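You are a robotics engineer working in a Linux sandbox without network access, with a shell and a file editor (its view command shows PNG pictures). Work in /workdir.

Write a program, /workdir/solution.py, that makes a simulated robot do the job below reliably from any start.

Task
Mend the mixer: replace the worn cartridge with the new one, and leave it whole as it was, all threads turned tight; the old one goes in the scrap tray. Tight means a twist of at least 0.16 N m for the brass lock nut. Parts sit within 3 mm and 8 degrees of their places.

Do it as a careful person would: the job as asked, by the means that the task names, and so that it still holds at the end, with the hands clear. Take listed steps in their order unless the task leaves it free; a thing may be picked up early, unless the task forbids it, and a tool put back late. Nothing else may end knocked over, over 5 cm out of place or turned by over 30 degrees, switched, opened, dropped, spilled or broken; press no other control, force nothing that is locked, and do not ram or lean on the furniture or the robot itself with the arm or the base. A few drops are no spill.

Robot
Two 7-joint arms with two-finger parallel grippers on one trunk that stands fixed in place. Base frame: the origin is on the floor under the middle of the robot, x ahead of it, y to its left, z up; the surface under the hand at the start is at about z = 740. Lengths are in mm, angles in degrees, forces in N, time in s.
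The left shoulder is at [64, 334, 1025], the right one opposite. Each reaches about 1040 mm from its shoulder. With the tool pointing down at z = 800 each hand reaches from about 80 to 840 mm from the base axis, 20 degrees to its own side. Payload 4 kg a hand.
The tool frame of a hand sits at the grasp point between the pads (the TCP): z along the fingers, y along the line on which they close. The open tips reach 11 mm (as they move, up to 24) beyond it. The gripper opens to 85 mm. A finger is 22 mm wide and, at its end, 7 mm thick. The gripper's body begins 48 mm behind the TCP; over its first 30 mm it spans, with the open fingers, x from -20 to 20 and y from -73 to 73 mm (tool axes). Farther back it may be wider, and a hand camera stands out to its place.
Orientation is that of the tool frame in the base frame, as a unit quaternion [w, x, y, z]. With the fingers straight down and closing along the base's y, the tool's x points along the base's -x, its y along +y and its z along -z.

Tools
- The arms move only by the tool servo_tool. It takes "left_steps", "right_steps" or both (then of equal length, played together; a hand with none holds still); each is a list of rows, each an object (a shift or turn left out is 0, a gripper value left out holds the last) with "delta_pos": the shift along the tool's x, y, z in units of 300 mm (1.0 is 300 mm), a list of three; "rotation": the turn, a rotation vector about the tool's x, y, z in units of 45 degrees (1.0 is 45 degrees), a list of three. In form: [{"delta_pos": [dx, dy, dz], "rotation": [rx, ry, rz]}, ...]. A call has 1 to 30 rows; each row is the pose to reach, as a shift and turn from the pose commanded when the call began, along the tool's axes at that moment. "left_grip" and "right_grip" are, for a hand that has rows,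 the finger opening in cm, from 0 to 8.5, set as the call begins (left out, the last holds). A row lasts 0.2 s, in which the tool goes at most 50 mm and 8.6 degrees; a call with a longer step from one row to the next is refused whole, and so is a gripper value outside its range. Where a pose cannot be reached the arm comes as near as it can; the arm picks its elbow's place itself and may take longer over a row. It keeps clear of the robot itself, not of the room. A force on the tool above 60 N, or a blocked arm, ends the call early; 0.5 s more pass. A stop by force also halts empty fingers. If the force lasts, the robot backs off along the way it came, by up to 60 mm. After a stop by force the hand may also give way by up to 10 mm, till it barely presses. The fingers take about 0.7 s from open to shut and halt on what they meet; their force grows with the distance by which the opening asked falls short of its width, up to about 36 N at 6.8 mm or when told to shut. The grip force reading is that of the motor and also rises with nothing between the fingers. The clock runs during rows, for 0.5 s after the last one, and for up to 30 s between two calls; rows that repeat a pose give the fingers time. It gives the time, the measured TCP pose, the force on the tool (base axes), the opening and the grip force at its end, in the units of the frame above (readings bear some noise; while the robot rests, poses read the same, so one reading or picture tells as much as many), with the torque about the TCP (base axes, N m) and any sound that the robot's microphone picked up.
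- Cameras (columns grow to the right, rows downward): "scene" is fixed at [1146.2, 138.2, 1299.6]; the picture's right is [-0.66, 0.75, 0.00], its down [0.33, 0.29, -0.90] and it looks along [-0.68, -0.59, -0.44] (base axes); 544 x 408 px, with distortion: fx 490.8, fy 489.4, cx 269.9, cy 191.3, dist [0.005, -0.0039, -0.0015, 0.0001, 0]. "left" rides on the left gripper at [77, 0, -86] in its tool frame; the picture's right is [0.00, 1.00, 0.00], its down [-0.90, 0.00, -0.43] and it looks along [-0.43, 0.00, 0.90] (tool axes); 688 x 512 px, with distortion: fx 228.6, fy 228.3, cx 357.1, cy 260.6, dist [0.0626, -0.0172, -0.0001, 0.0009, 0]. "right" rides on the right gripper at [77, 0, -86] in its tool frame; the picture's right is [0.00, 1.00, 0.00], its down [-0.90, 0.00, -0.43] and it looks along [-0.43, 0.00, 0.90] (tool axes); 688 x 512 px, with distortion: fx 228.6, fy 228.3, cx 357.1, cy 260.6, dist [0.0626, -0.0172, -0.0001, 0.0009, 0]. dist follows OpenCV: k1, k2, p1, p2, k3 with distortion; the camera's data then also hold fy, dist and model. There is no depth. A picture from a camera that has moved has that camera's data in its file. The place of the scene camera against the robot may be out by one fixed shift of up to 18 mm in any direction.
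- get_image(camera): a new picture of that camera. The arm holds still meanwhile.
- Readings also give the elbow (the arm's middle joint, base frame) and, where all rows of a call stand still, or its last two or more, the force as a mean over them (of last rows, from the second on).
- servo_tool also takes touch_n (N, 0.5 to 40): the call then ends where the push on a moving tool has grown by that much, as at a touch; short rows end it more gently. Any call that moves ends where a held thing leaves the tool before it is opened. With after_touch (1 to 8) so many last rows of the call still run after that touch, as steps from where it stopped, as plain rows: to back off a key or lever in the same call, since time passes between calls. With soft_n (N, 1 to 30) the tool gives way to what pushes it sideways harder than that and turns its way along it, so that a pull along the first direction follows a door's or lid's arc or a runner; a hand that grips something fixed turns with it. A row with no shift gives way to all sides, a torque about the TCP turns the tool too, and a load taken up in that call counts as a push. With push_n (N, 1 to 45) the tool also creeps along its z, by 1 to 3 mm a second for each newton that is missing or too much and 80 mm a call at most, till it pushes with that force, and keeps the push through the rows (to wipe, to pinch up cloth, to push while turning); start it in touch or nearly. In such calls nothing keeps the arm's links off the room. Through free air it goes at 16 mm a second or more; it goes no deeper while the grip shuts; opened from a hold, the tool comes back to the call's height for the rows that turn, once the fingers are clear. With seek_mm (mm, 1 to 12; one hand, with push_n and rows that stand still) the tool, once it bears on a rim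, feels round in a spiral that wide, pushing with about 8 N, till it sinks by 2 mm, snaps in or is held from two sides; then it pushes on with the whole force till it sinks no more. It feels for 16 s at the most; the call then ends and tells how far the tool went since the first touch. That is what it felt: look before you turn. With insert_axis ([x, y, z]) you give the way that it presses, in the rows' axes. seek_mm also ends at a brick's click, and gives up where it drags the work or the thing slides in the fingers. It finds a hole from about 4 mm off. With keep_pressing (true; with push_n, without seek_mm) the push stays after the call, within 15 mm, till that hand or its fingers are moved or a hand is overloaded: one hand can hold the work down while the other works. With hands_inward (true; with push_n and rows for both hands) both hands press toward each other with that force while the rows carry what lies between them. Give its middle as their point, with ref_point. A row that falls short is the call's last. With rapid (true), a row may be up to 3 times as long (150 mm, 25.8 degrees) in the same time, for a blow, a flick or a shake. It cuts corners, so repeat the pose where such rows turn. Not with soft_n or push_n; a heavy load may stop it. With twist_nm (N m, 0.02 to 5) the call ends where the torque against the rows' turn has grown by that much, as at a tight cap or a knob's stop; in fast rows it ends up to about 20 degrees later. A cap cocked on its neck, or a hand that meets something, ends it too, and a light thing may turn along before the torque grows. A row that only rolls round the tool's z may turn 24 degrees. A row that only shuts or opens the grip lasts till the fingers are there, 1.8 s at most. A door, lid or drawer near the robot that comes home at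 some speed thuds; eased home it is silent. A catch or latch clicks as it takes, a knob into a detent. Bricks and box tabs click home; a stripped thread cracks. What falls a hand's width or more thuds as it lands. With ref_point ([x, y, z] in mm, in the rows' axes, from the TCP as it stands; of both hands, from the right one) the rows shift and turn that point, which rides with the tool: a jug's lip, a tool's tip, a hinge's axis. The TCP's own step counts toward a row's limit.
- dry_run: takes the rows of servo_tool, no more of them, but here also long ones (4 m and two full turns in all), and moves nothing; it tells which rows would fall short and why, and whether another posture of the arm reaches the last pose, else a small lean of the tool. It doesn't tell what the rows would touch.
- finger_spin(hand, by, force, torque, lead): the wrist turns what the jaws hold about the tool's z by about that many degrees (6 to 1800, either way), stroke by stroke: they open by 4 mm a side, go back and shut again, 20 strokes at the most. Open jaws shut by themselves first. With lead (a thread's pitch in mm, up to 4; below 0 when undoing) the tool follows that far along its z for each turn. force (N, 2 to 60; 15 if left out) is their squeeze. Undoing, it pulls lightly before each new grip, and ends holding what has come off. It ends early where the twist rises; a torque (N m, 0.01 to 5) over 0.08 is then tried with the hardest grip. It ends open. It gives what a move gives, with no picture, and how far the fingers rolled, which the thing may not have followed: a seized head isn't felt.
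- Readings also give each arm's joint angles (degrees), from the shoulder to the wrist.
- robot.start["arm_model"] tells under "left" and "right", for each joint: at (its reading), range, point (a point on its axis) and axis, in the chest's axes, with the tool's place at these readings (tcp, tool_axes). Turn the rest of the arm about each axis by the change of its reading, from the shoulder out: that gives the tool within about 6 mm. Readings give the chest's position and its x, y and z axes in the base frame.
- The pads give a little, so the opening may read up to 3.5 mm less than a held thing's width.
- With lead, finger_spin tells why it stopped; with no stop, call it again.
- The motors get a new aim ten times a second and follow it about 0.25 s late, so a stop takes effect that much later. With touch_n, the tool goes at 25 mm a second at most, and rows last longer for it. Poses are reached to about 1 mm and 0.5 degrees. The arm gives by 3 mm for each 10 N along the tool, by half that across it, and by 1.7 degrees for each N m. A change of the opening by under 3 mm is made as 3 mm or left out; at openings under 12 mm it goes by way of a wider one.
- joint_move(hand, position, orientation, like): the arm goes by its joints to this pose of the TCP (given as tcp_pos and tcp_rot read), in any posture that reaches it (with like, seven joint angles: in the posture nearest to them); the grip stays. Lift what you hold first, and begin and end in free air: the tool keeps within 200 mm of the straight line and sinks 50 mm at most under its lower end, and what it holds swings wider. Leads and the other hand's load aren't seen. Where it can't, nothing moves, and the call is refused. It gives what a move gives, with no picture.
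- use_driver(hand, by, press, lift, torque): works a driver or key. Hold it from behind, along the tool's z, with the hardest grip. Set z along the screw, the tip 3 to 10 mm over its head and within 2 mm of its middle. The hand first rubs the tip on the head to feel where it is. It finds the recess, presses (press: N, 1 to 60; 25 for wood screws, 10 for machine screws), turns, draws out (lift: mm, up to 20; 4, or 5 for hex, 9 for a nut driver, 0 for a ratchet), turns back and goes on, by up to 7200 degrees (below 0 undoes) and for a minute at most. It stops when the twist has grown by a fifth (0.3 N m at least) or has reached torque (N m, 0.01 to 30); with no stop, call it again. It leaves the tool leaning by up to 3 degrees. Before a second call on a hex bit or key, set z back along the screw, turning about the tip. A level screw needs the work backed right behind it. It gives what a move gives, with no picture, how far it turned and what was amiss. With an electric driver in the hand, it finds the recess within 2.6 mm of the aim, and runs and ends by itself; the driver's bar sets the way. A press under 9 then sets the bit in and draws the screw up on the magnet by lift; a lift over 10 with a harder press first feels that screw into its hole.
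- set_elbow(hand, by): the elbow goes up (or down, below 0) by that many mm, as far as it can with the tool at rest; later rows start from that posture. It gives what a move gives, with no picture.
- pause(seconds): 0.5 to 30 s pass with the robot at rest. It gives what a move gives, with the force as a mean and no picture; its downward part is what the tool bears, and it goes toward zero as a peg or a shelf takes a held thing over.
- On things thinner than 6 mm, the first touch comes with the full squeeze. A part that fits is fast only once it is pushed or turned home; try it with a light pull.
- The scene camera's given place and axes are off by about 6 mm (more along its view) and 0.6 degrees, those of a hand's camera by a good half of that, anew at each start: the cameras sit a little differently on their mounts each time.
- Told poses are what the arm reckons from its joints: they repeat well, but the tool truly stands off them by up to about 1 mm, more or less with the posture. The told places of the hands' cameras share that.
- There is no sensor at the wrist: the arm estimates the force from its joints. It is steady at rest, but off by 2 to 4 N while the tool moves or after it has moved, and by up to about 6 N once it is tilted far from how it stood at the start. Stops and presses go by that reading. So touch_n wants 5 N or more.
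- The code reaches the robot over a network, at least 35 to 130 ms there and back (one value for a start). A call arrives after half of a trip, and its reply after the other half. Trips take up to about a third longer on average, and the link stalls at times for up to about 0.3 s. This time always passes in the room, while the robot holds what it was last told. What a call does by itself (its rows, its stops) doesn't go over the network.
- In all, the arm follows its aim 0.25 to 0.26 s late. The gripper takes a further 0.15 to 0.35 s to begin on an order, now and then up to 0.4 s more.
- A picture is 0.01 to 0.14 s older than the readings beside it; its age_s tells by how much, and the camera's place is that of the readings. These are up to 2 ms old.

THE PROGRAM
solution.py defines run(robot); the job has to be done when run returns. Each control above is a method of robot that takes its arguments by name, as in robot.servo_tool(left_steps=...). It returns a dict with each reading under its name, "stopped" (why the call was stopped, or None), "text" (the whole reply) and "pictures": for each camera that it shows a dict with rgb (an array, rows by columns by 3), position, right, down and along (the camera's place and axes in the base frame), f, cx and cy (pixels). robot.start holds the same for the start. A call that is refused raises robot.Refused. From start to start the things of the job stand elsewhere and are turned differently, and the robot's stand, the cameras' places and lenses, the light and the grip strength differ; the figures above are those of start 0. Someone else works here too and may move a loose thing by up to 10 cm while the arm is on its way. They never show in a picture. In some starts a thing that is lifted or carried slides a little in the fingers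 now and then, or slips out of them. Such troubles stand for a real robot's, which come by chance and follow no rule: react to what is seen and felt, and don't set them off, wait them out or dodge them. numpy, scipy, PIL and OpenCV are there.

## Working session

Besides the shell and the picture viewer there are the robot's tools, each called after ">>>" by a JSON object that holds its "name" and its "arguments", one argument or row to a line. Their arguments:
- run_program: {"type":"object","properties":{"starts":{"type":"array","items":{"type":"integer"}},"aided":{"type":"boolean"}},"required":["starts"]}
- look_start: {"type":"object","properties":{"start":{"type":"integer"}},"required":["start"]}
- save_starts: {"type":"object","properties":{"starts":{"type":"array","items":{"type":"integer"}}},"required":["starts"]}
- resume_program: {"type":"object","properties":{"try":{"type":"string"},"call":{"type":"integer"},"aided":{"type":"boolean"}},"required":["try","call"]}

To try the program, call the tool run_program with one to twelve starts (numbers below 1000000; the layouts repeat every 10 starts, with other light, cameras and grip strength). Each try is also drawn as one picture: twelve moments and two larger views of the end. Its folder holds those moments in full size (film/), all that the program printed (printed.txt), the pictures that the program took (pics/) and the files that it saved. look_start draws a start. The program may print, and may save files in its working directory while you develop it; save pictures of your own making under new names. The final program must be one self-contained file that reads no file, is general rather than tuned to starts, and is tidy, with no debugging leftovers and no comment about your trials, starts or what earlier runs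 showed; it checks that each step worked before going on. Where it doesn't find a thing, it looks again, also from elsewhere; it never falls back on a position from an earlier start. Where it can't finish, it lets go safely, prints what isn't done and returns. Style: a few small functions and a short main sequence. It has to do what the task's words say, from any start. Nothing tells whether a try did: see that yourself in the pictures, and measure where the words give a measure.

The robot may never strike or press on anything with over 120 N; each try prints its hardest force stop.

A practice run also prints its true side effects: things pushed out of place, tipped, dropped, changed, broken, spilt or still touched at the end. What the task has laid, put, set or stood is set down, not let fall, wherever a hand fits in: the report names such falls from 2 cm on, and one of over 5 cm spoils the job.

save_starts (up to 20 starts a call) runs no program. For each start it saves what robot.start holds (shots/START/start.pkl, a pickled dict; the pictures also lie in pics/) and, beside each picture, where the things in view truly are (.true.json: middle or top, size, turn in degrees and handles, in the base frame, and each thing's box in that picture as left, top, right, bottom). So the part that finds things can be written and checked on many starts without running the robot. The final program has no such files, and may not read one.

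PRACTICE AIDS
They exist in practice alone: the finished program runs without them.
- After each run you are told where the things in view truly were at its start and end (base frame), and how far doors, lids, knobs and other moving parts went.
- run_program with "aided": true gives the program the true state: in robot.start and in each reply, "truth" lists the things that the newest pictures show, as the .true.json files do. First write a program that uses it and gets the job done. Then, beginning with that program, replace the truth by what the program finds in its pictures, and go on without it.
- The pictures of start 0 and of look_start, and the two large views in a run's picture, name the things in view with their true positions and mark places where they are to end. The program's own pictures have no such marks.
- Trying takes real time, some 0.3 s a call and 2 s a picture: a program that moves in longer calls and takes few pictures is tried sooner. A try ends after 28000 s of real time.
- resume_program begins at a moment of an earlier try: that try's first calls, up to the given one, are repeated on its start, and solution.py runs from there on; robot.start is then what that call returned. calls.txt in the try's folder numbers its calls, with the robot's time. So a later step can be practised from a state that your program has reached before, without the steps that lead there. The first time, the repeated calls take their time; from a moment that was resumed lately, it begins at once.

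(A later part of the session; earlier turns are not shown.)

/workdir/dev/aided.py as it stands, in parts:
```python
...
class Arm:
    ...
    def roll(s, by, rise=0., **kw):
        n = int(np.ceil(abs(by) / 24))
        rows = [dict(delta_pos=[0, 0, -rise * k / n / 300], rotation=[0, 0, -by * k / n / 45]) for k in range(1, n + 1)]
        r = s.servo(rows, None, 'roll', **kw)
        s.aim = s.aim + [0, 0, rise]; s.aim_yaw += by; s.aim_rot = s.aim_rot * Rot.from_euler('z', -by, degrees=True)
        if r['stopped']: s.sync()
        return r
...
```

View /workdir/pics/m.png

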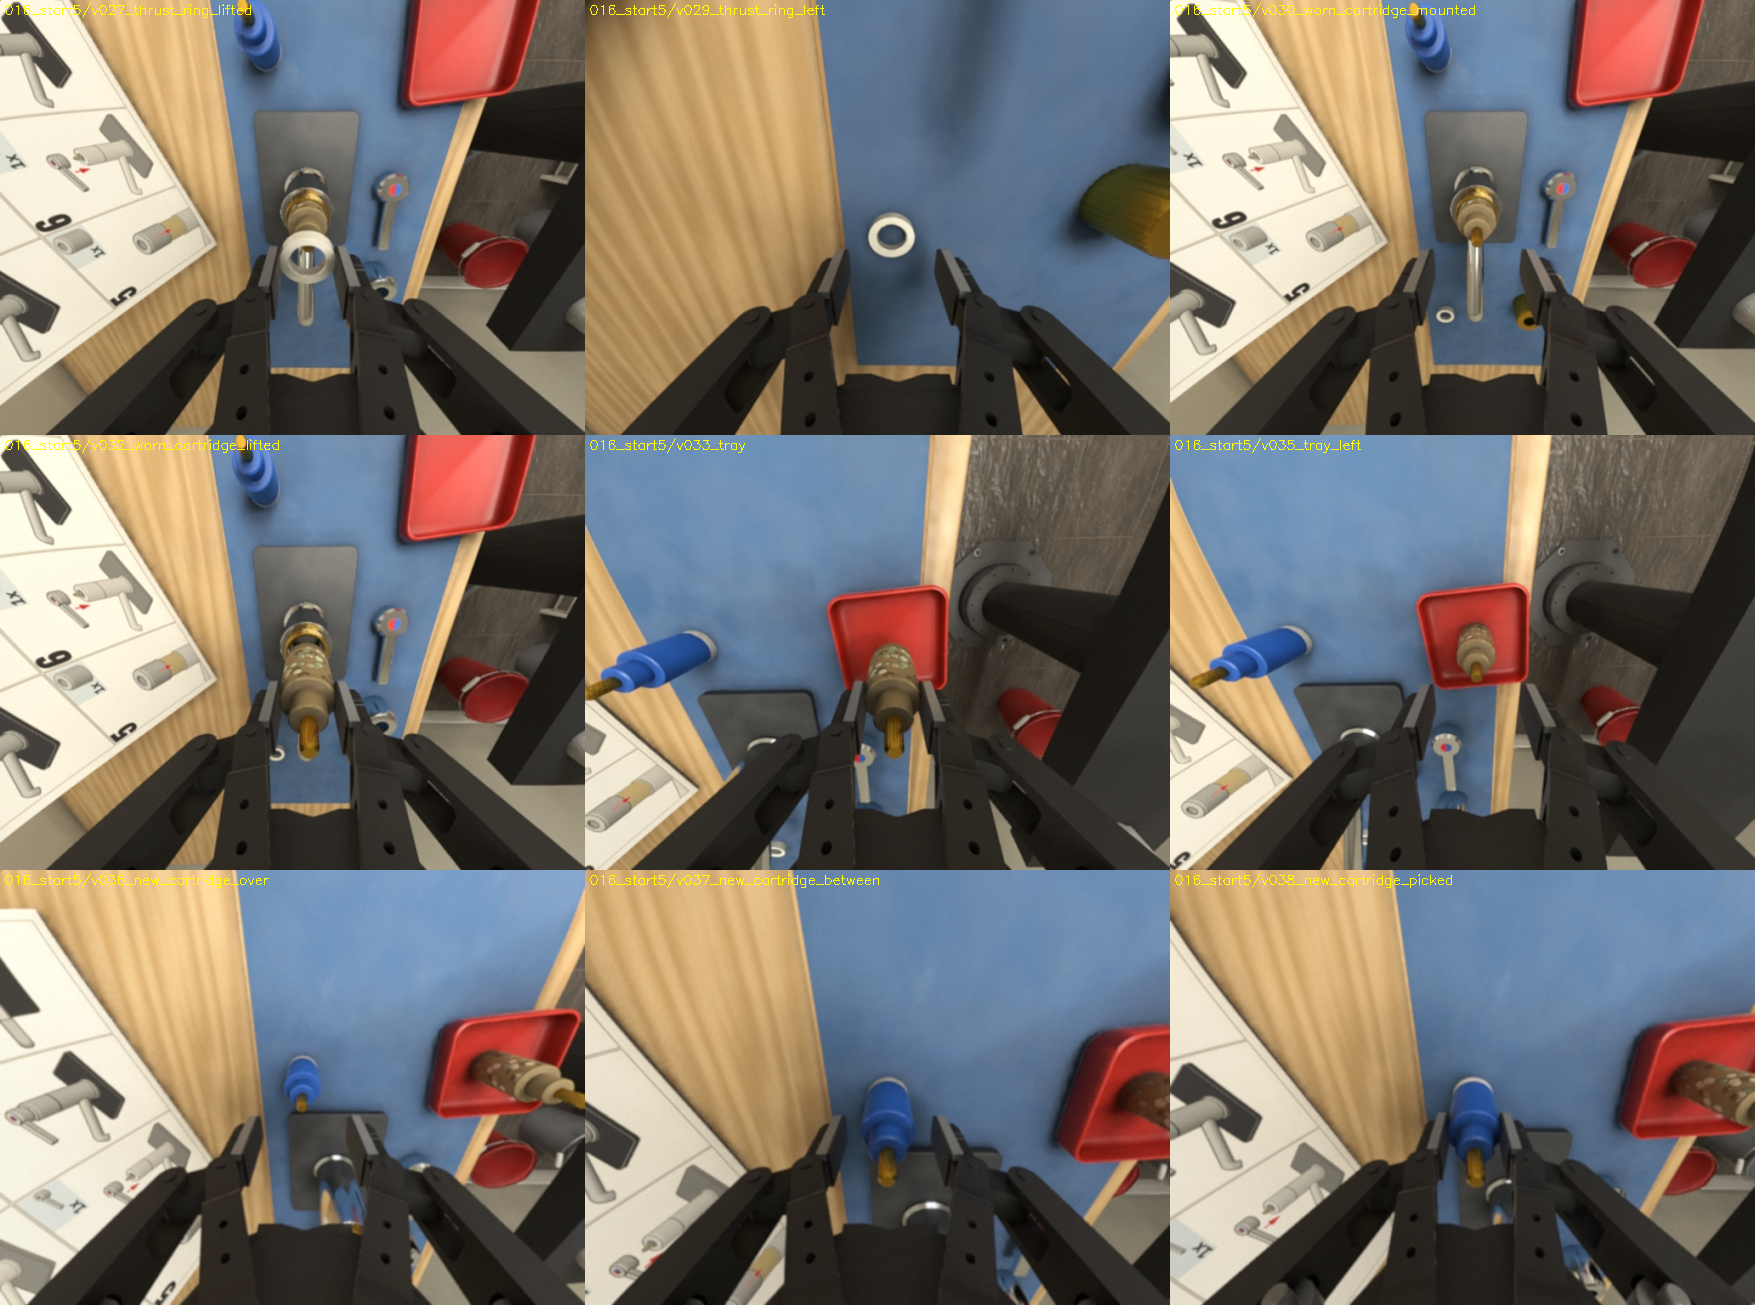

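View /workdir/pics/m2.png

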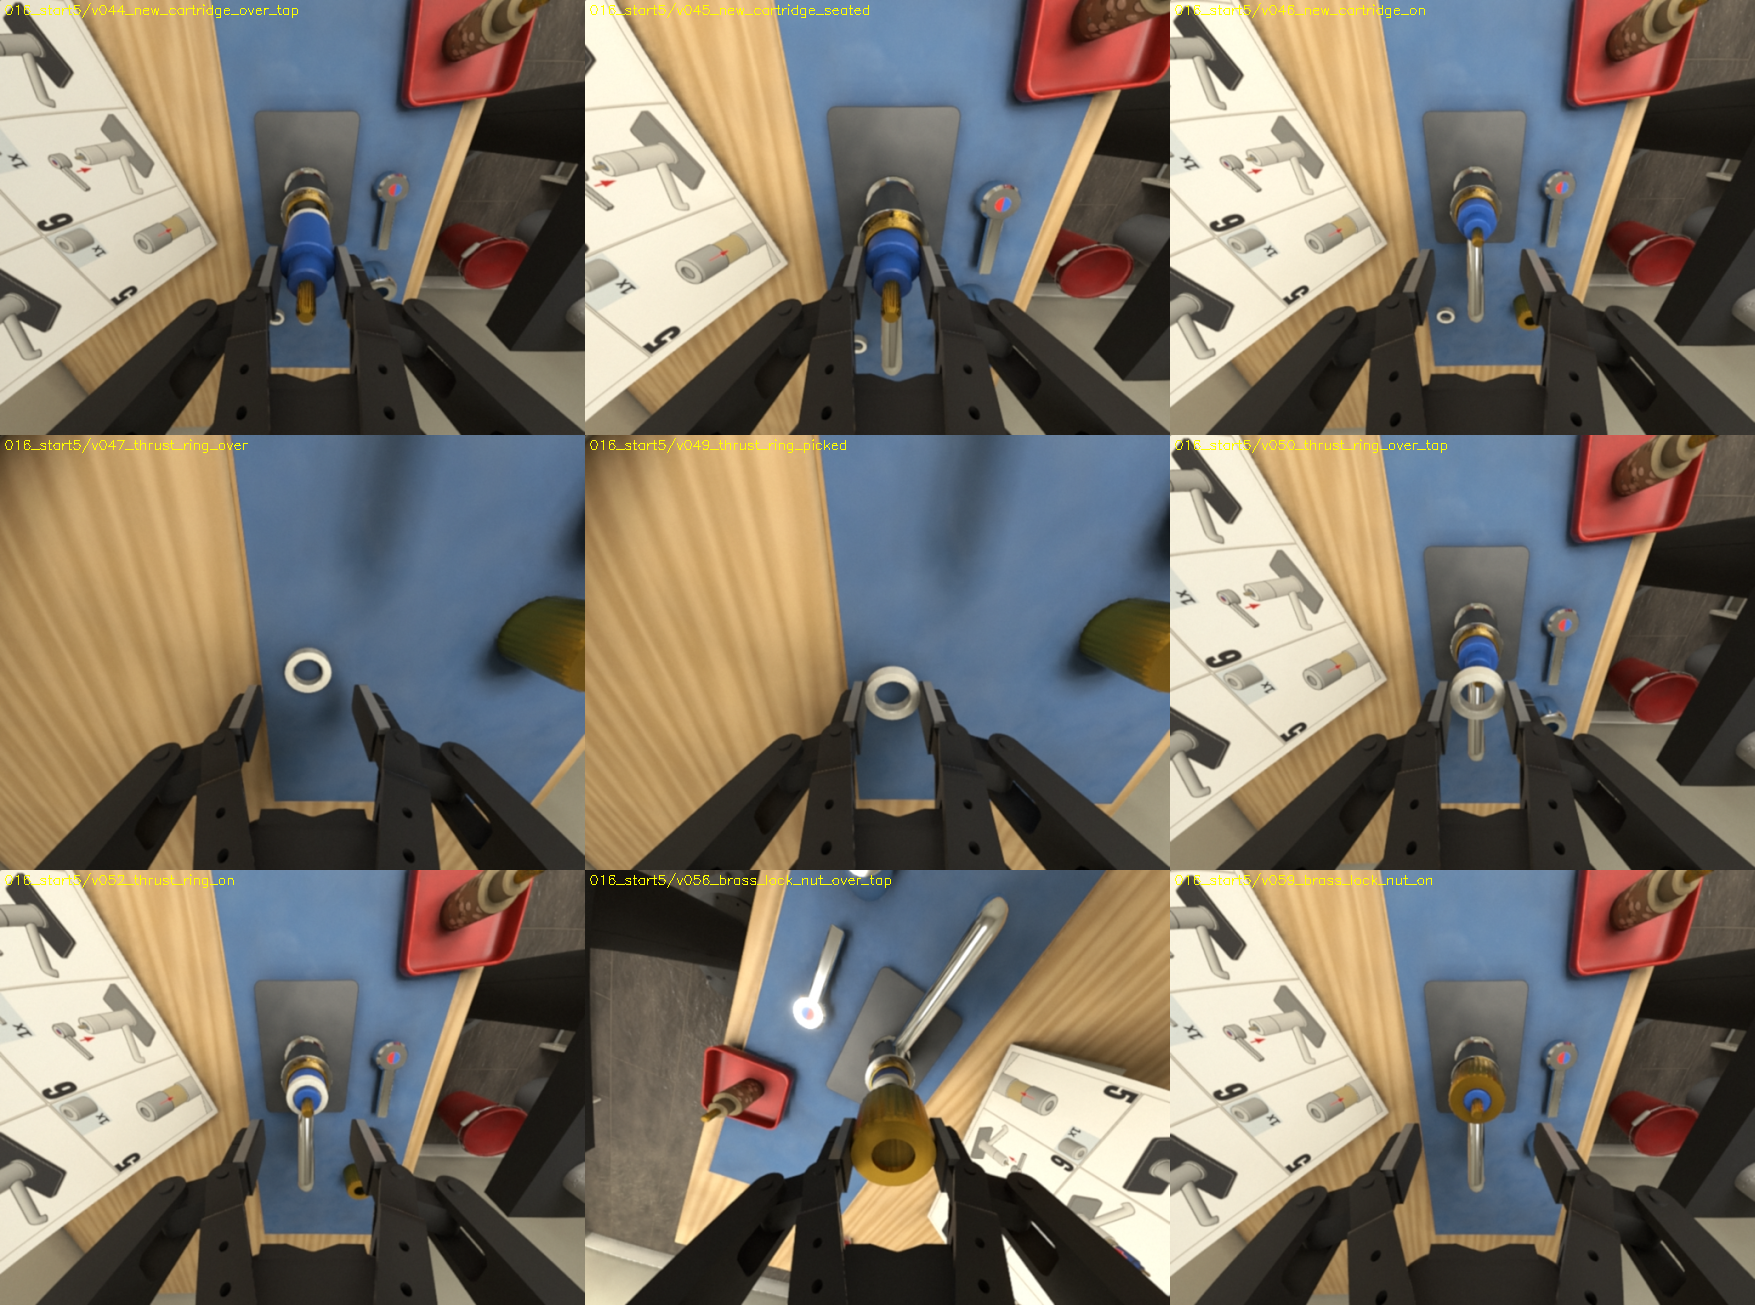

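```bash
cd /workdir && ls shots/0 shots/0/pics; python3 - <<'E'
import pickle,cv2,numpy as np
rows=[]
for s in range(20):
    st=pickle.load(open(f'shots/{s}/start.pkl','rb'))
    if s==0: print(st.keys(), st['pictures']['scene'].keys())
    print(s, st['left_tcp_pos'], st['left_joint angles'], '|', st['right_tcp_pos'], st['right_joint angles'], np.round(st['pictures']['scene']['position']), st['chest position'] if 'chest position' in st else '')
for part in range(2):
  ims=[]
  for s in range(part*10,part*10+10):
    st=pickle.load(open(f'shots/{s}/start.pkl','rb'))
    r=[cv2.resize(st['pictures'][c]['rgb'][:,:,::-1],(344,256),interpolation=cv2.INTER_AREA) for c in ('scene','left','right')]
    im=np.hstack(r); cv2.putText(im,str(s),(4,20),0,0.7,(0,255,255),2); ims.append(im)
  cv2.imwrite('pics/m%s.png'%('' if part==0 else '2'),np.hstack([np.vstack(ims[:5]),np.vstack(ims[5:])]))
E
```

```text
shots/0:
pics
start.pkl

shots/0/pics:
000_left.json
000_left.png
000_left.true.json
000_right.json
000_right.png
000_right.true.json
000_scene.json
000_scene.png
000_scene.true.json
dict_keys(['stopped', 'text', 'time', 'left_tcp_pos', 'left_tcp_rot', 'left_wrist_force', 'left_torque', 'left_opening', 'left_grip_force', 'left_joint angles', 'left_elbow', 'right_tcp_pos', 'right_tcp_rot', 'right_wrist_force', 'right_torque', 'right_opening', 'right_grip_force', 'right_joint angles', 'right_elbow', 'chest position', 'chest axes', 'pictures', 'arm_model']) dict_keys(['position', 'right', 'down', 'along', 'f', 'cx', 'cy', 'fy', 'dist', 'model', 'age_s', 'rgb'])
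0 [456.1, -60.0, 1159.9] [44.3, 38.8, -0.3, 29.3, 0.2, 111.8, 135.5] | [379.4, -499.3, 1153.0] [1.7, 6.6, 35.0, 80.9, -3.8, 93.7, -147.3] [1146.  138. 1300.] [0.1, -0.0, 1024.9]
1 [371.7, 270.4, 1162.1] [-53.9, 28.1, -104.5, 83.1, 27.9, 102.9, 134.2] | [371.4, -59.1, 1168.6] [39.5, 14.0, -1.9, 67.8, 0.5, 98.2, 138.7] [ -36.   70. 2048.] [-0.1, -0.0, 1024.6]
2 [428.0, 334.6, 1104.8] [118.5, -32.6, 81.7, 89.2, 32.4, 95.1, 144.9] | [448.2, -103.3, 1085.7] [11.0, 21.5, -29.2, 75.3, 10.3, 85.8, 140.7] [ 271.   52. 1729.] [0.1, 0.1, 1024.7]
3 [439.8, 134.0, 1081.0] [2.5, 19.5, -35.8, 80.2, 11.3, 83.9, 142.1] | [420.3, -187.1, 1108.0] [-14.8, 15.2, -48.3, 82.7, 11.3, 87.1, 146.9] [ 519. -813. 1246.] [-0.0, -0.0, 1025.0]
4 [460.1, 289.5, 1092.5] [-37.7, 23.3, -65.4, 82.5, 21.1, 87.5, 153.3] | [365.4, -89.9, 1173.9] [35.0, 10.7, -3.9, 71.1, 0.7, 98.3, 141.2] [ 134.  151. 1767.] [0.0, -0.1, 1024.7]
5 [408.5, 209.8, 1115.6] [-12.2, 10.4, -38.0, 84.5, 6.3, 87.4, 154.4] | [352.5, -132.4, 1157.9] [30.4, 5.5, -3.9, 80.2, 0.4, 94.3, 145.8] [ 650. -641. 1469.] [0.1, -0.2, 1025.0]
6 [459.0, -17.0, 1167.7] [46.5, 33.4, 15.6, 38.2, -9.1, 109.3, 143.6] | [375.9, -501.8, 1163.7] [0.8, 6.4, 34.6, 79.0, -3.7, 95.6, -146.8] [ 303.  -82. 2142.] [-0.0, 0.0, 1024.5]
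7 [399.9, 227.2, 1137.6] [-17.1, 8.2, -39.9, 82.8, 5.3, 90.8, 157.4] | [426.6, -171.6, 1094.3] [-14.0, 18.5, -52.2, 82.8, 14.6, 85.8, 142.1] [ 301.   19. 1729.] [0.0, 0.0, 1024.9]
8 [357.0, 289.7, 1183.1] [56.7, -3.9, 45.7, 84.0, 2.8, 98.7, 169.4] | [452.7, -78.9, 1115.8] [21.4, 22.4, -18.1, 66.7, 6.7, 91.9, 142.1] [ 240.  667. 1411.] [0.1, 0.0, 1024.7]
9 [543.3, -27.7, 1082.9] [31.5, 45.4, -17.6, 33.0, 12.7, 102.7, 138.8] | [421.6, -593.0, 1087.0] [-18.2, 19.1, 26.5, 77.2, -8.4, 85.5, -135.9] [ 540.  -51. 1764.] [0.1, -0.1, 1024.7]
10 [459.8, -6.7, 1175.2] [44.9, 32.5, 13.3, 38.3, -7.5, 109.8, 143.8] | [267.5, -373.8, 1087.7] [-79.5, -21.5, -41.9, 109.4, -14.3, 87.2, -139.6] [ 819.  452. 1811.] [-0.1, -0.0, 1025.0]
11 [427.0, 335.5, 1125.5] [116.5, -22.1, 92.8, 85.9, 22.1, 92.7, 157.7] | [370.2, -67.0, 1176.9] [40.3, 13.3, 0.3, 67.2, -0.1, 99.6, 140.1] [ 297.  143. 1784.] [-0.0, 0.1, 1024.6]
12 [378.4, 260.8, 1131.2] [120.0, -26.9, 74.1, 90.8, 25.7, 96.4, 135.2] | [368.1, -78.5, 1169.6] [38.6, 11.8, -0.5, 70.4, 0.1, 97.7, 140.9] [  175. -1044.  1145.] [0.0, -0.0, 1024.8]
13 [434.0, 152.4, 1089.7] [-7.8, 19.7, -47.6, 81.1, 14.5, 85.5, 140.7] | [419.7, -188.7, 1092.6] [-22.1, 18.5, -59.9, 85.3, 16.0, 85.3, 142.2] [ 376. -793. 1243.] [0.0, -0.1, 1024.8]
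14 [439.3, 319.6, 1102.2] [-47.4, 20.6, -69.7, 84.7, 19.3, 88.0, 158.3] | [373.9, -43.5, 1130.4] [42.4, 15.2, 0.2, 73.1, 0.0, 91.6, 137.8] [ 102.  119. 1749.] [0.1, -0.1, 1024.7]
15 [415.9, 197.0, 1089.2] [-28.5, 21.0, -69.5, 86.8, 19.7, 85.7, 138.8] | [427.1, -170.2, 1131.9] [-3.8, 15.1, -37.3, 76.4, 9.1, 91.5, 147.7] [ 280.    8. 1756.] [0.0, 0.0, 1024.9]
16 [539.7, -63.8, 1080.6] [39.0, 49.5, -1.5, 23.5, 1.2, 107.0, 140.5] | [312.4, -486.4, 1147.0] [-30.9, -2.4, 1.0, 90.3, 0.0, 92.1, -148.1] [ 448. -249. 1776.] [0.0, -0.0, 1025.0]
17 [401.7, 223.6, 1132.1] [-1.9, 7.0, -22.1, 83.7, 2.7, 89.8, 159.9] | [360.7, -106.1, 1177.0] [31.5, 8.9, -6.2, 72.7, 1.0, 98.3, 142.6] [ 284.  164. 1711.] [0.1, 0.1, 1024.6]
18 [458.3, 293.1, 1097.8] [134.7, -46.1, 73.8, 85.0, 45.8, 105.1, 127.4] | [373.2, -50.1, 1088.6] [34.9, 15.2, -9.1, 81.1, 2.4, 84.0, 136.0] [ 382.  152. 1744.] [-0.0, 0.1, 1024.8]
19 [373.3, -45.5, 1114.3] [51.5, 24.5, 2.6, 62.5, -1.1, 92.9, 130.8] | [343.8, -523.3, 1127.6] [-18.8, 3.7, 17.1, 87.8, -1.1, 88.7, -144.1] [ 525.  -47. 1785.] [-0.0, -0.1, 1024.8]
```

View /workdir/pics/m.png

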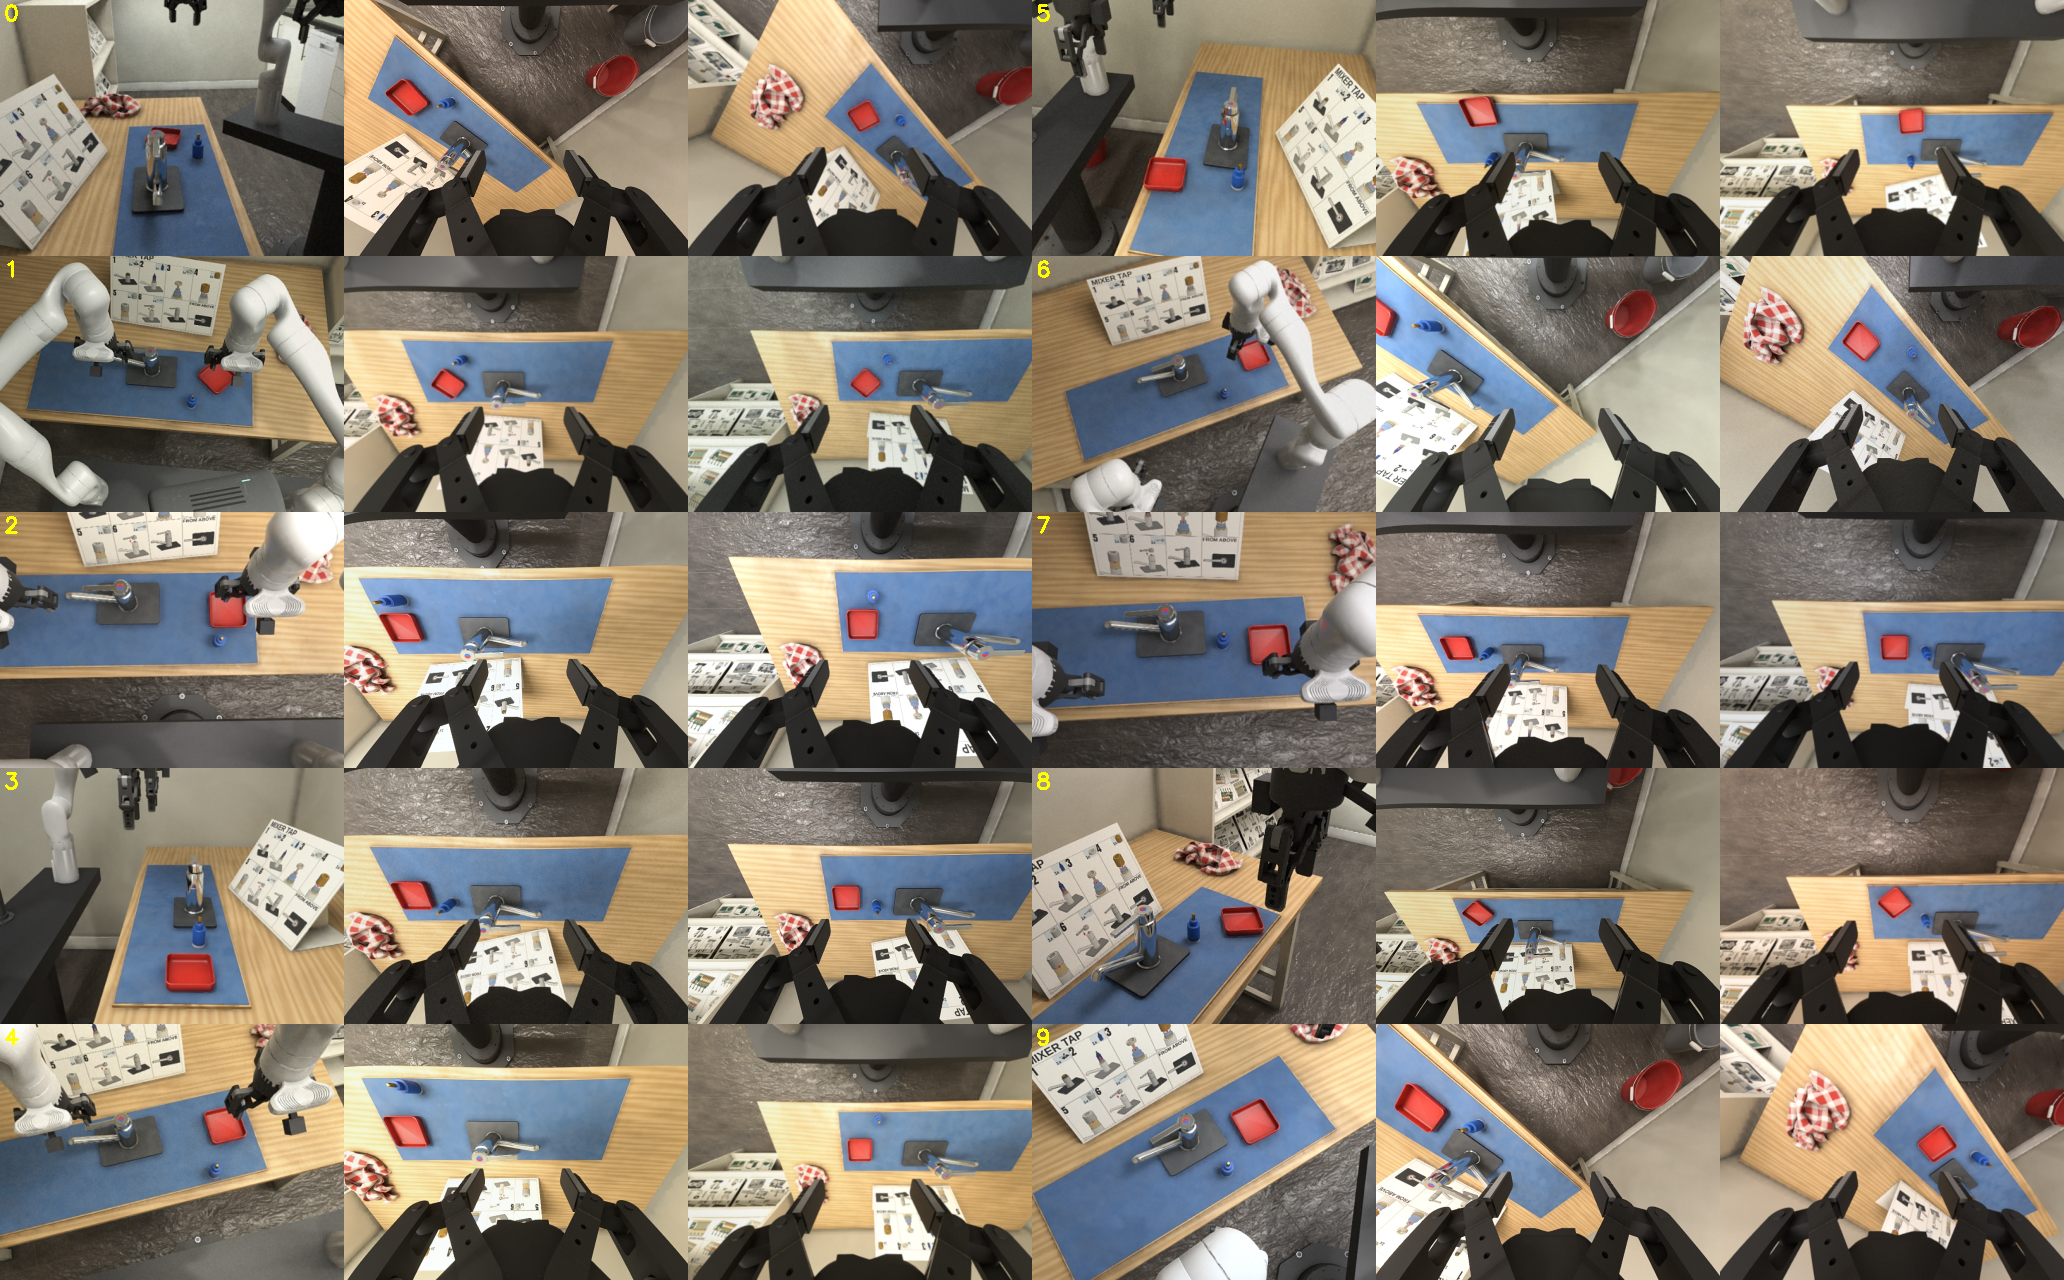

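View /workdir/pics/m2.png

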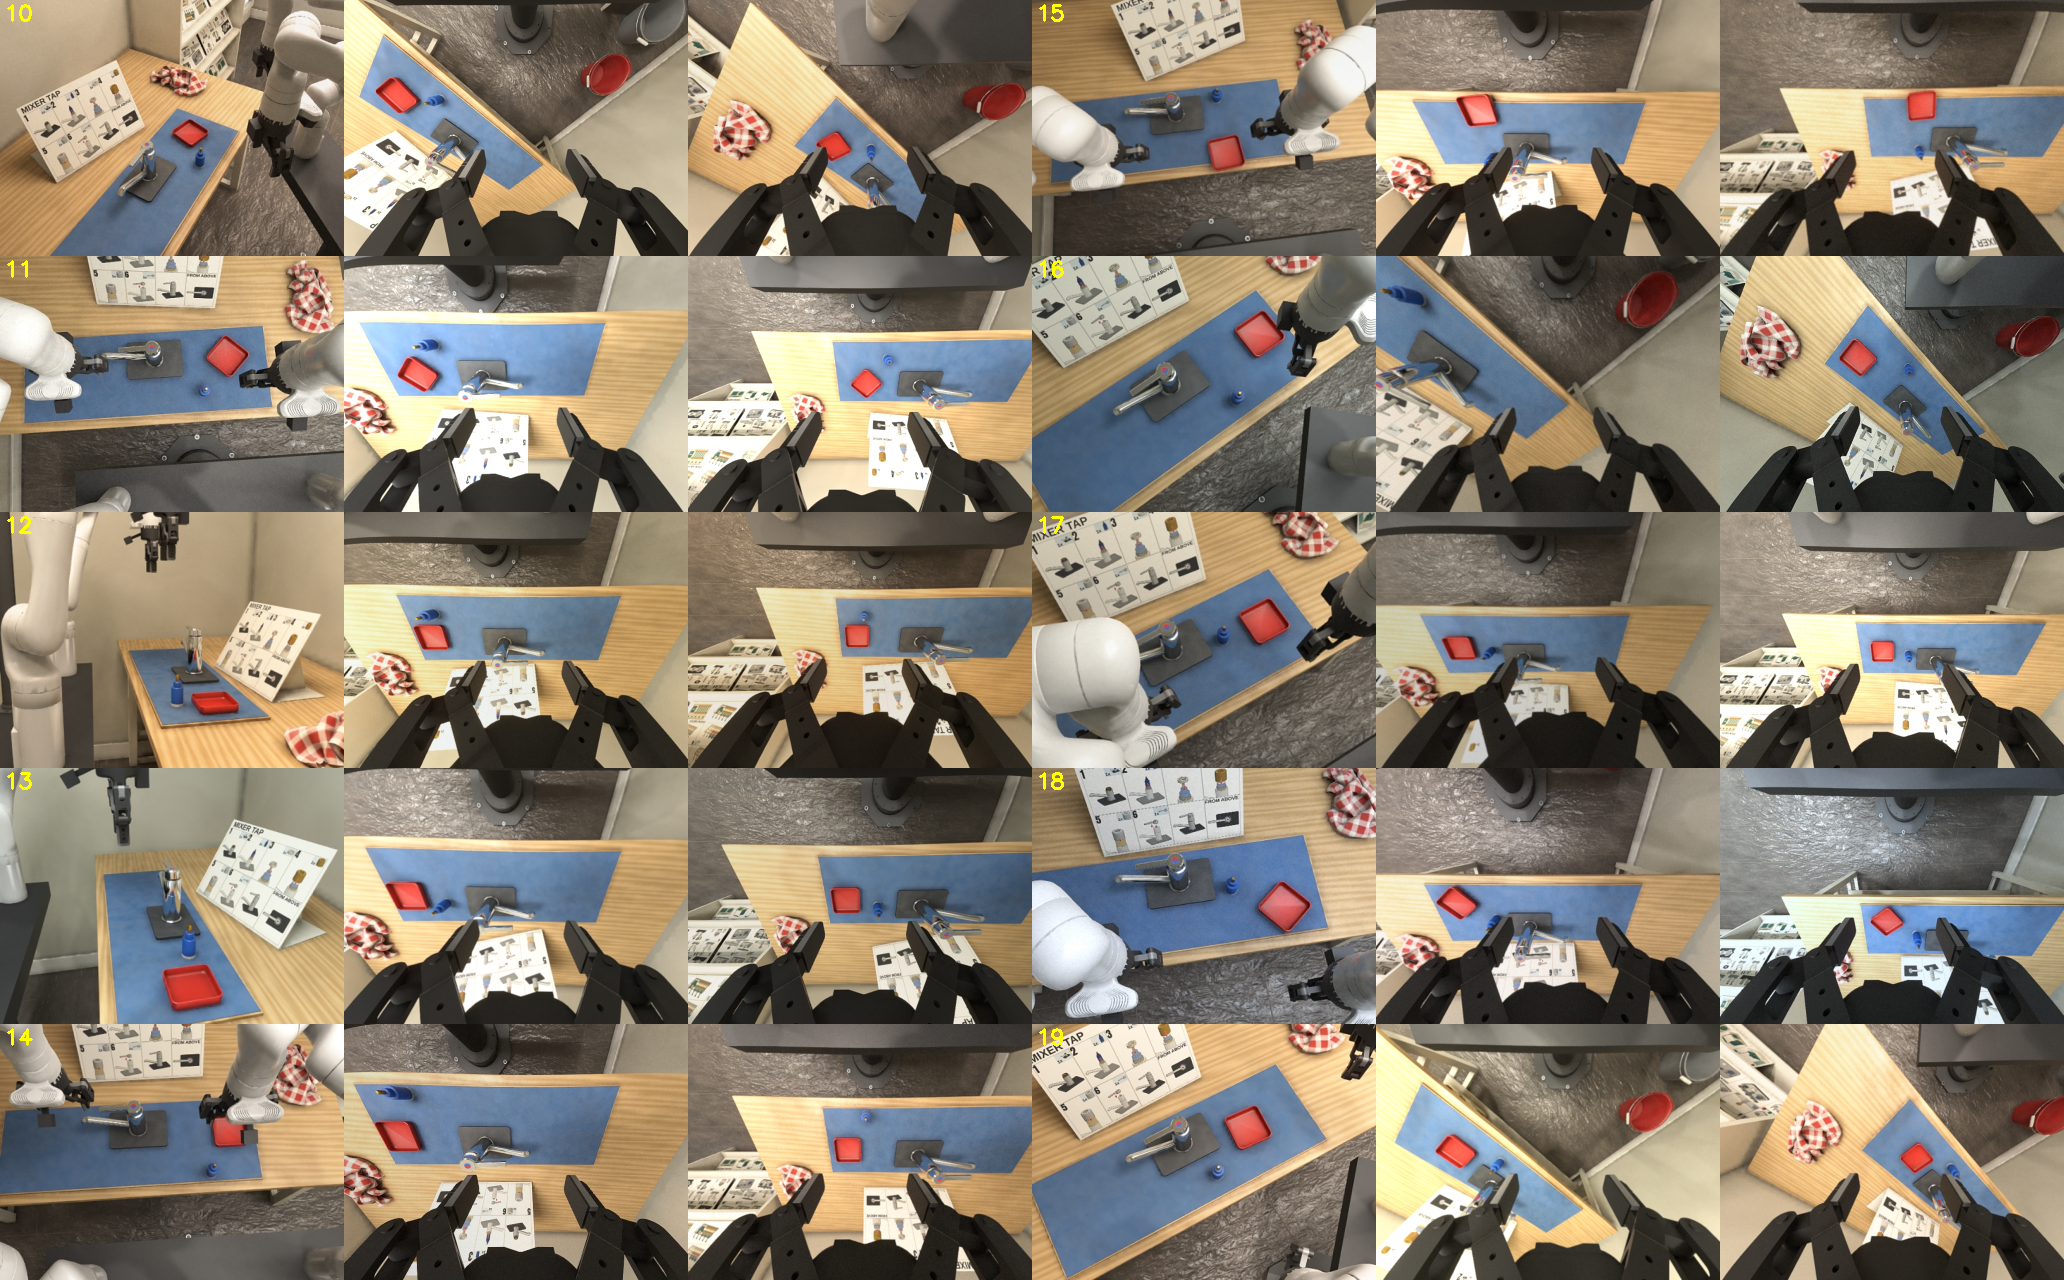

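```bash
cd /workdir && cat > dev/data.py <<'E'
import numpy as np, cv2, pickle, glob
from scipy.spatial.transform import Rotation as Rot
np.set_printoptions(precision=2, suppress=True, linewidth=170)
def load(f):
    f=f[:-4]; p=pickle.load(open(f+'.pkl','rb')); p['rgb']=cv2.imread(f+'.png')[:,:,::-1].copy(); p['name']=f; return p
def files(pat): return sorted(glob.glob('/workdir/runs/'+pat+'.png'))
def unit(a): return np.array([np.cos(np.radians(a)), np.sin(np.radians(a))])
def where(p,name):
    t=p['truth'][name]; c=np.array(t['centre'][:2])
    return np.append(c+38*unit(t['yaw']) if name=='tap lever' else c, t['foot_top_z'][0])
E
python3 - <<'E'
import sys; sys.path.insert(0,'/workdir/dev')
from data import *
p=load(files('016_start5/v003*')[0])
for k,v in p.items():
    if k not in('rgb','truth'): print(k,v)
for k,v in p['truth'].items(): print(v)
st=pickle.load(open('/workdir/shots/0/start.pkl','rb'))
for h in ('left','right'): print([ (j['range']) for j in st['arm_model'][h]['joints']] if 'joints' in st['arm_model'][h] else st['arm_model'][h])
for s in range(20):
    st=pickle.load(open(f'/workdir/shots/{s}/start.pkl','rb'))
    o=[]
    for h in ('left','right'):
        c=st['pictures'][h]; R=Rot.from_quat(np.roll(st[h+'_tcp_rot'],-1))
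        o+=[c['rgb'].shape[:2], round(c['f']), round(c['cx']), round(c['cy']), R.inv().apply(np.subtract(c['position'],st[h+'_tcp_pos'])), R.inv().apply(c['along'])]
    print(s,*o)
E
```

```text
position [ 621.     3.8 1037.3]
right [-1. -0. -0.]
down [-0.01  0.9   0.43]
along [ 0.    0.43 -0.9 ]
f 228.6
cx 357.1
cy 260.6
fy 228.3
dist [ 0.06 -0.02 -0.    0.    0.  ]
model radial
age_s 0.104
tcp [621.9  80.3 951.3]
q [ 0.71 -0.71  0.    0.  ]
hand left
opening 85.0
seen ['new cartridge', 'tap lever', 'chrome shroud', 'scrap tray', 'mixer tap body', 'blue work board', 'scrap tray', 'mixer leaflet']
name /workdir/runs/016_start5/v003_cal
{'name': 'new cartridge', 'centre': [667.0, -71.0, 796.0], 'size': [35.0, 35.0, 91.0], 'yaw': -177.0, 'tilt': 0, 'foot_top_z': [751.0, 842.0]}
{'name': 'tap lever', 'centre': [621.0, 118.0, 913.0], 'size': [119.0, 42.0, 25.0], 'yaw': -90.0, 'tilt': 3, 'foot_top_z': [897.0, 928.0]}
{'name': 'chrome shroud', 'centre': [621.0, 80.0, 877.0], 'size': [53.0, 53.0, 48.0], 'yaw': -90.0, 'tilt': 0, 'foot_top_z': [853.0, 901.0]}
{'name': 'mixer tap body', 'centre': [621.0, 117.0, 809.0], 'size': [264.0, 130.0, 117.0], 'yaw': -90.0, 'tilt': 0, 'foot_top_z': [751.0, 867.0]}
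{'name': 'scrap tray', 'centre': [460.0, -76.0, 763.0], 'size': [110.0, 110.0, 25.0], 'yaw': -84.0, 'tilt': 0, 'foot_top_z': [751.0, 776.0]}
{'name': 'blue work board', 'centre': [576.0, 110.0, 745.0], 'size': [840.0, 296.0, 11.0], 'yaw': -90.0, 'tilt': 0, 'foot_top_z': [740.0, 751.0]}
{'name': 'mixer leaflet', 'centre': [929.0, 13.0, 873.0], 'size': [420.0, 193.0, 265.0], 'yaw': -72.0, 'tilt': 0, 'foot_top_z': [740.0, 1005.0]}
{'at': [44.32, 38.84, -0.3, 29.33, 0.2, 111.83, 135.51], 'range': [[-175.0, 175.0], [-126.0, 126.0], [-175.0, 175.0], [2.0, 145.0], [-175.0, 175.0], [-117.0, 117.0], [-175.0, 175.0]], 'point': [[60.0, 330.0, -128.4], [63.8, 333.8, 0.0], [162.6, 246.2, 163.9], [252.5, 149.5, 327.8], [386.1, 9.4, 405.3], [456.1, -59.6, 444.7], [456.0, -59.8, 277.2]], 'axis': [[0.0, 0.0, -1.0], [0.6987, 0.7154, 0.0], [0.4486, -0.4382, 0.7789], [0.7016, 0.7126, -0.0032], [0.6623, -0.6504, 0.3719], [0.7007, 0.7135, -0.0001], [0.0, -0.0001, -1.0]], 'slides': [False, False, False, False, False, False, False], 'tcp': [456.0, -59.8, 135.2], 'tool_axes': [[-1.0, -0.0001, 0.0], [-0.0001, 1.0, -0.0001], [0.0, -0.0001, -1.0]]}
{'at': [1.7, 6.58, 34.96, 80.86, -3.83, 93.71, -147.25], 'range': [[-175.0, 175.0], [-126.0, 126.0], [-175.0, 175.0], [2.0, 145.0], [-175.0, 175.0], [-117.0, 117.0], [-175.0, 175.0]], 'point': [[60.0, -330.0, -128.4], [60.2, -335.4, 0.0], [84.4, -341.0, 209.0], [112.0, -335.0, 417.6], [290.2, -442.4, 430.7], [379.2, -499.6, 437.6], [379.4, -499.3, 270.2]], 'axis': [[0.0, 0.0, 1.0], [-0.0297, 0.9996, 0.0], [-0.1145, -0.0034, -0.9934], [0.5446, 0.8361, -0.0656], [-0.8385, 0.541, -0.0651], [0.5421, 0.8403, 0.0009], [-0.0009, -0.0005, 1.0]], 'slides': [False, False, False, False, False, False, False], 'tcp': [379.5, -499.3, 128.1], 'tool_axes': [[-1.0, 0.0014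, -0.0009], [0.0014, 1.0, 0.0005], [0.0009, 0.0005, -1.0]]}
0 (512, 688) 229 357 261 [ 77.6   0.7 -86.1] [-0.43  0.    0.9 ] (512, 688) 229 357 261 [ 76.43  -0.05 -85.45] [-0.43  0.    0.9 ]
1 (512, 688) 229 357 261 [ 77.3  -0.6 -86.3] [-0.43 -0.    0.9 ] (512, 688) 229 357 261 [ 77.1   0.2 -85.5] [-0.43 -0.    0.9 ]
2 (512, 688) 229 357 261 [ 76.83  -0.7  -86.15] [-0.43 -0.    0.9 ] (512, 688) 229 357 261 [ 76.87   0.1  -85.45] [-0.43 -0.    0.9 ]
3 (512, 688) 229 357 261 [ 76.5    0.95 -86.1 ] [-0.43  0.    0.9 ] (512, 688) 229 357 261 [ 76.4  -0.3 -85.1] [-0.43  0.    0.9 ]
4 (512, 688) 229 357 261 [ 77.     0.85 -85.9 ] [-0.43 -0.    0.9 ] (512, 688) 229 357 261 [ 76.6  -0.5 -85.8] [-0.43 -0.    0.9 ]
5 (512, 688) 229 357 261 [ 77.75   0.14 -85.99] [-0.43  0.    0.9 ] (512, 688) 229 357 261 [ 76.43   0.55 -85.85] [-0.43  0.    0.9 ]
6 (512, 688) 229 357 261 [ 76.37  -0.7  -86.55] [-0.43 -0.    0.9 ] (512, 688) 229 357 261 [ 75.44   0.2  -82.55] [-0.43 -0.    0.9 ]
7 (512, 688) 229 357 261 [ 76.03   0.35 -86.25] [-0.43  0.    0.9 ] (512, 688) 229 357 261 [ 76.6   -0.17 -85.5 ] [-0.43  0.    0.9 ]
8 (512, 688) 229 357 261 [ 76.7    0.75 -86.1 ] [-0.43 -0.    0.9 ] (512, 688) 229 357 261 [ 76.67  -0.03 -85.95] [-0.43 -0.    0.9 ]
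9 (512, 688) 229 357 261 [ 77.6  -0.4 -86.1] [-0.43  0.    0.9 ] (512, 688) 229 357 261 [ 76.53   0.03 -85.75] [-0.43  0.    0.9 ]
10 (512, 688) 229 357 261 [ 76.7  -0.7 -86.3] [-0.43  0.    0.9 ] (512, 688) 229 357 261 [ 77.2   -0.21 -85.7 ] [-0.43  0.    0.9 ]
11 (512, 688) 229 357 261 [ 76.63  -0.7  -86.25] [-0.43 -0.    0.9 ] (512, 688) 229 357 261 [ 77.     0.15 -85.9 ] [-0.43  0.    0.9 ]
12 (512, 688) 229 357 261 [ 75.77  -0.44 -85.45] [-0.43 -0.    0.9 ] (512, 688) 229 357 261 [ 76.93   0.   -85.75] [-0.43  0.    0.9 ]
13 (512, 688) 229 357 261 [ 77.5  -0.3 -86. ] [-0.43 -0.    0.9 ] (512, 688) 229 357 261 [ 77.2   0.3 -85.7] [-0.43 -0.    0.9 ]
14 (512, 688) 229 357 261 [ 76.1   0.1 -86.2] [-0.43 -0.    0.9 ] (512, 688) 229 357 261 [ 76.83  -0.2  -85.95] [-0.43 -0.    0.9 ]
15 (512, 688) 229 357 261 [ 77.73  -0.44 -86.16] [-0.43 -0.    0.9 ] (512, 688) 229 357 261 [ 76.7    0.55 -85.5 ] [-0.43  0.    0.9 ]
16 (512, 688) 229 357 261 [ 76.7  -0.8 -86.3] [-0.43 -0.    0.9 ] (512, 688) 229 357 261 [ 77.3    0.15 -85.8 ] [-0.43 -0.    0.9 ]
17 (512, 688) 229 357 261 [ 77.1  -0.9 -86. ] [-0.43  0.    0.9 ] (512, 688) 229 357 261 [ 76.9    0.35 -85.6 ] [-0.43  0.    0.9 ]
18 (512, 688) 229 357 261 [ 76.63  -0.89 -86.45] [-0.43 -0.    0.9 ] (512, 688) 229 357 261 [ 77.1   0.4 -85.8] [-0.43 -0.    0.9 ]
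19 (512, 688) 229 357 261 [ 76.7   0.8 -86.1] [-0.43 -0.    0.9 ] (512, 688) 229 357 261 [ 76.9  -0.3 -86. ] [-0.43 -0.    0.9 ]
```

```bash
cd /workdir && python3 - <<'E'
import sys; sys.path.insert(0,'/workdir/dev')
from data import *
for run in ('016_start5','016_start9','016_start12','016_start7','014_start0','014_start8'):
    o={}
    for f in files(run+'/v*'):
        p=load(f); R=Rot.from_quat(p['q'])
        o.setdefault(p['hand'],[]).append(np.r_[R.inv().apply(p['position']-p['tcp']), 57.3*R.inv().apply(p['along'])[:2], 57.3*R.inv().apply(p['right'])[0]])
    for h,v in o.items(): print(run,h,len(v),np.mean(v,0),np.std(v,0), np.abs(v-np.mean(v,0)).max(0))
p=load(files('016_start5/v003*')[0]); np.set_printoptions(precision=6); print(np.array(p['along']),np.array(p['right']),p['position'])
E
head -30 runs/016_start5/calls.txt; grep -n "TOUCH" runs/01[46]*/printed.txt | cut -c1-150
```

```text
016_start5 left 67 [ 76.7    0.63 -86.14 -24.7   -0.04   0.07] [0.33 0.54 0.2  0.06 0.07 0.06] [1.03 2.21 0.49 0.23 0.17 0.26]
016_start5 right 5 [ 76.67  -0.13 -85.73 -24.71  -0.06   0.07] [0.15 0.15 0.31 0.05 0.02 0.06] [0.21 0.28 0.41 0.07 0.02 0.11]
016_start9 right 67 [ 76.6    0.13 -85.6  -24.66  -0.02  -0.  ] [0.21 0.21 0.2  0.04 0.04 0.04] [0.64 0.57 0.61 0.09 0.11 0.1 ]
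016_start12 left 67 [ 76.65  -0.63 -85.19 -24.65   0.01   0.01] [0.45 0.51 0.19 0.04 0.04 0.05] [1.55 1.78 0.49 0.11 0.1  0.1 ]
016_start7 left 33 [ 76.36  -0.43 -86.15 -24.7    0.04   0.05] [0.5  0.51 0.25 0.06 0.07 0.05] [1.29 1.38 0.57 0.2  0.16 0.1 ]
014_start0 right 23 [ 76.74  -0.22 -85.5  -24.69   0.01   0.01] [0.31 0.28 0.17 0.05 0.04 0.04] [0.76 0.52 0.36 0.1  0.09 0.07]
014_start8 left 23 [ 76.27  -0.16 -86.22 -24.67  -0.06  -0.14] [0.48 0.4  0.24 0.04 0.06 0.06] [1.41 1.28 0.42 0.07 0.1  0.16]
[ 0.0014  0.4288 -0.9034] [-1.     -0.0041 -0.0036] [ 621.     3.8 1037.3]
1 2.8 s servo_tool
2 7.6 s servo_tool
3 8.5 s servo_tool
4 8.6 s get_image
5 9.6 s servo_tool
6 12.6 s servo_tool
7 13.4 s servo_tool
8 13.4 s get_image
9 14.6 s servo_tool
10 14.7 s get_image
11 17.7 s servo_tool
12 17.7 s get_image
13 20.7 s servo_tool
14 20.8 s get_image
15 21.8 s servo_tool
16 21.9 s get_image
17 24.9 s servo_tool
18 25.0 s get_image
19 28.1 s servo_tool
20 28.2 s get_image
21 29.2 s servo_tool
22 31.4 s servo_tool
23 31.5 s get_image
24 32.4 s servo_tool
25 33.1 s servo_tool
26 34.4 s servo_tool
27 35.2 s servo_tool
28 35.2 s get_image
29 36.6 s servo_tool
30 38.4 s servo_tool
runs/014_start0/printed.txt:31:[30.8] TOUCH lever r [ 671.8 -347.7  951. ] yaw 44.9 F [-0.6  0.2  3.4] open 0.0 gf 26.7 j4 54.9 j7 -123.0 STOP stopped
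runs/014_start0/printed.txt:63:[54.4] TOUCH shroud r [ 672.8 -345.9  925.2] yaw 45.4 F [-0.6  0.4  2.5] open 28.1 gf 0.3 j4 58.1 j7 -121.5 STOP stoppe
runs/014_start8/printed.txt:32:[33.1] TOUCH lever l [721.5 179.3 951. ] yaw 90.0 F [-1.1  1.8  1.6] open 0.0 gf 33.7 j4 27.6 j7 86.9 STOP stopped in r
runs/014_start8/printed.txt:64:[58.8] TOUCH shroud l [721.8 179.6 924.6] yaw 90.0 F [-0.1  2.9  0.8] open 27.9 gf 0.0 j4 31.1 j7 87.6 STOP stopped in 
runs/016_start12/printed.txt:32:[32.5] TOUCH lever l [521.4 179.7 950. ] yaw 90.0 F [-0.7 -0.3  1.6] open 0.0 gf 28.0 j4 88.3 j7 24.3 STOP stopped in 
runs/016_start12/printed.txt:64:[57.1] TOUCH shroud l [521.4 180.5 924. ] yaw 90.0 F [0.4 0.4 2.4] open 28.1 gf 0.0 j4 90.9 j7 23.4 STOP stopped in ro
runs/016_start5/printed.txt:32:[31.4] TOUCH lever l [621.1  79.7 949.6] yaw 90.2 F [-0.6  1.   1.7] open 0.0 gf 20.8 j4 53.9 j7 57.4 STOP stopped in r
runs/016_start5/printed.txt:64:[55.4] TOUCH shroud l [620.3  80.1 923.8] yaw 89.7 F [1.7 0.6 2.4] open 28.5 gf 0.5 j4 56.6 j7 57.6 STOP stopped in row
runs/016_start7/printed.txt:32:[32.5] TOUCH lever l [621.2  79.7 951.3] yaw 90.0 F [0.6 0.7 1.5] open 0.0 gf 20.8 j4 52.6 j7 56.6 STOP stopped in row 
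runs/016_start7/printed.txt:64:[57.4] TOUCH shroud l [621.2  80.4 925.2] yaw 90.0 F [1.1 0.3 2.5] open 27.9 gf 0.2 j4 56.1 j7 56.2 STOP stopped in row
runs/016_start9/printed.txt:31:[31.1] TOUCH lever r [ 672.4 -347.5  950.6] yaw 45.2 F [-2.2  0.7  1.1] open 0.0 gf 33.6 j4 54.5 j7 -127.8 STOP stopped
runs/016_start9/printed.txt:63:[55.8] TOUCH shroud r [ 671.3 -347.4  924.6] yaw 44.9 F [-0.2  1.1  2. ] open 27.9 gf 0.4 j4 57.8 j7 -127.7 STOP stoppe
```

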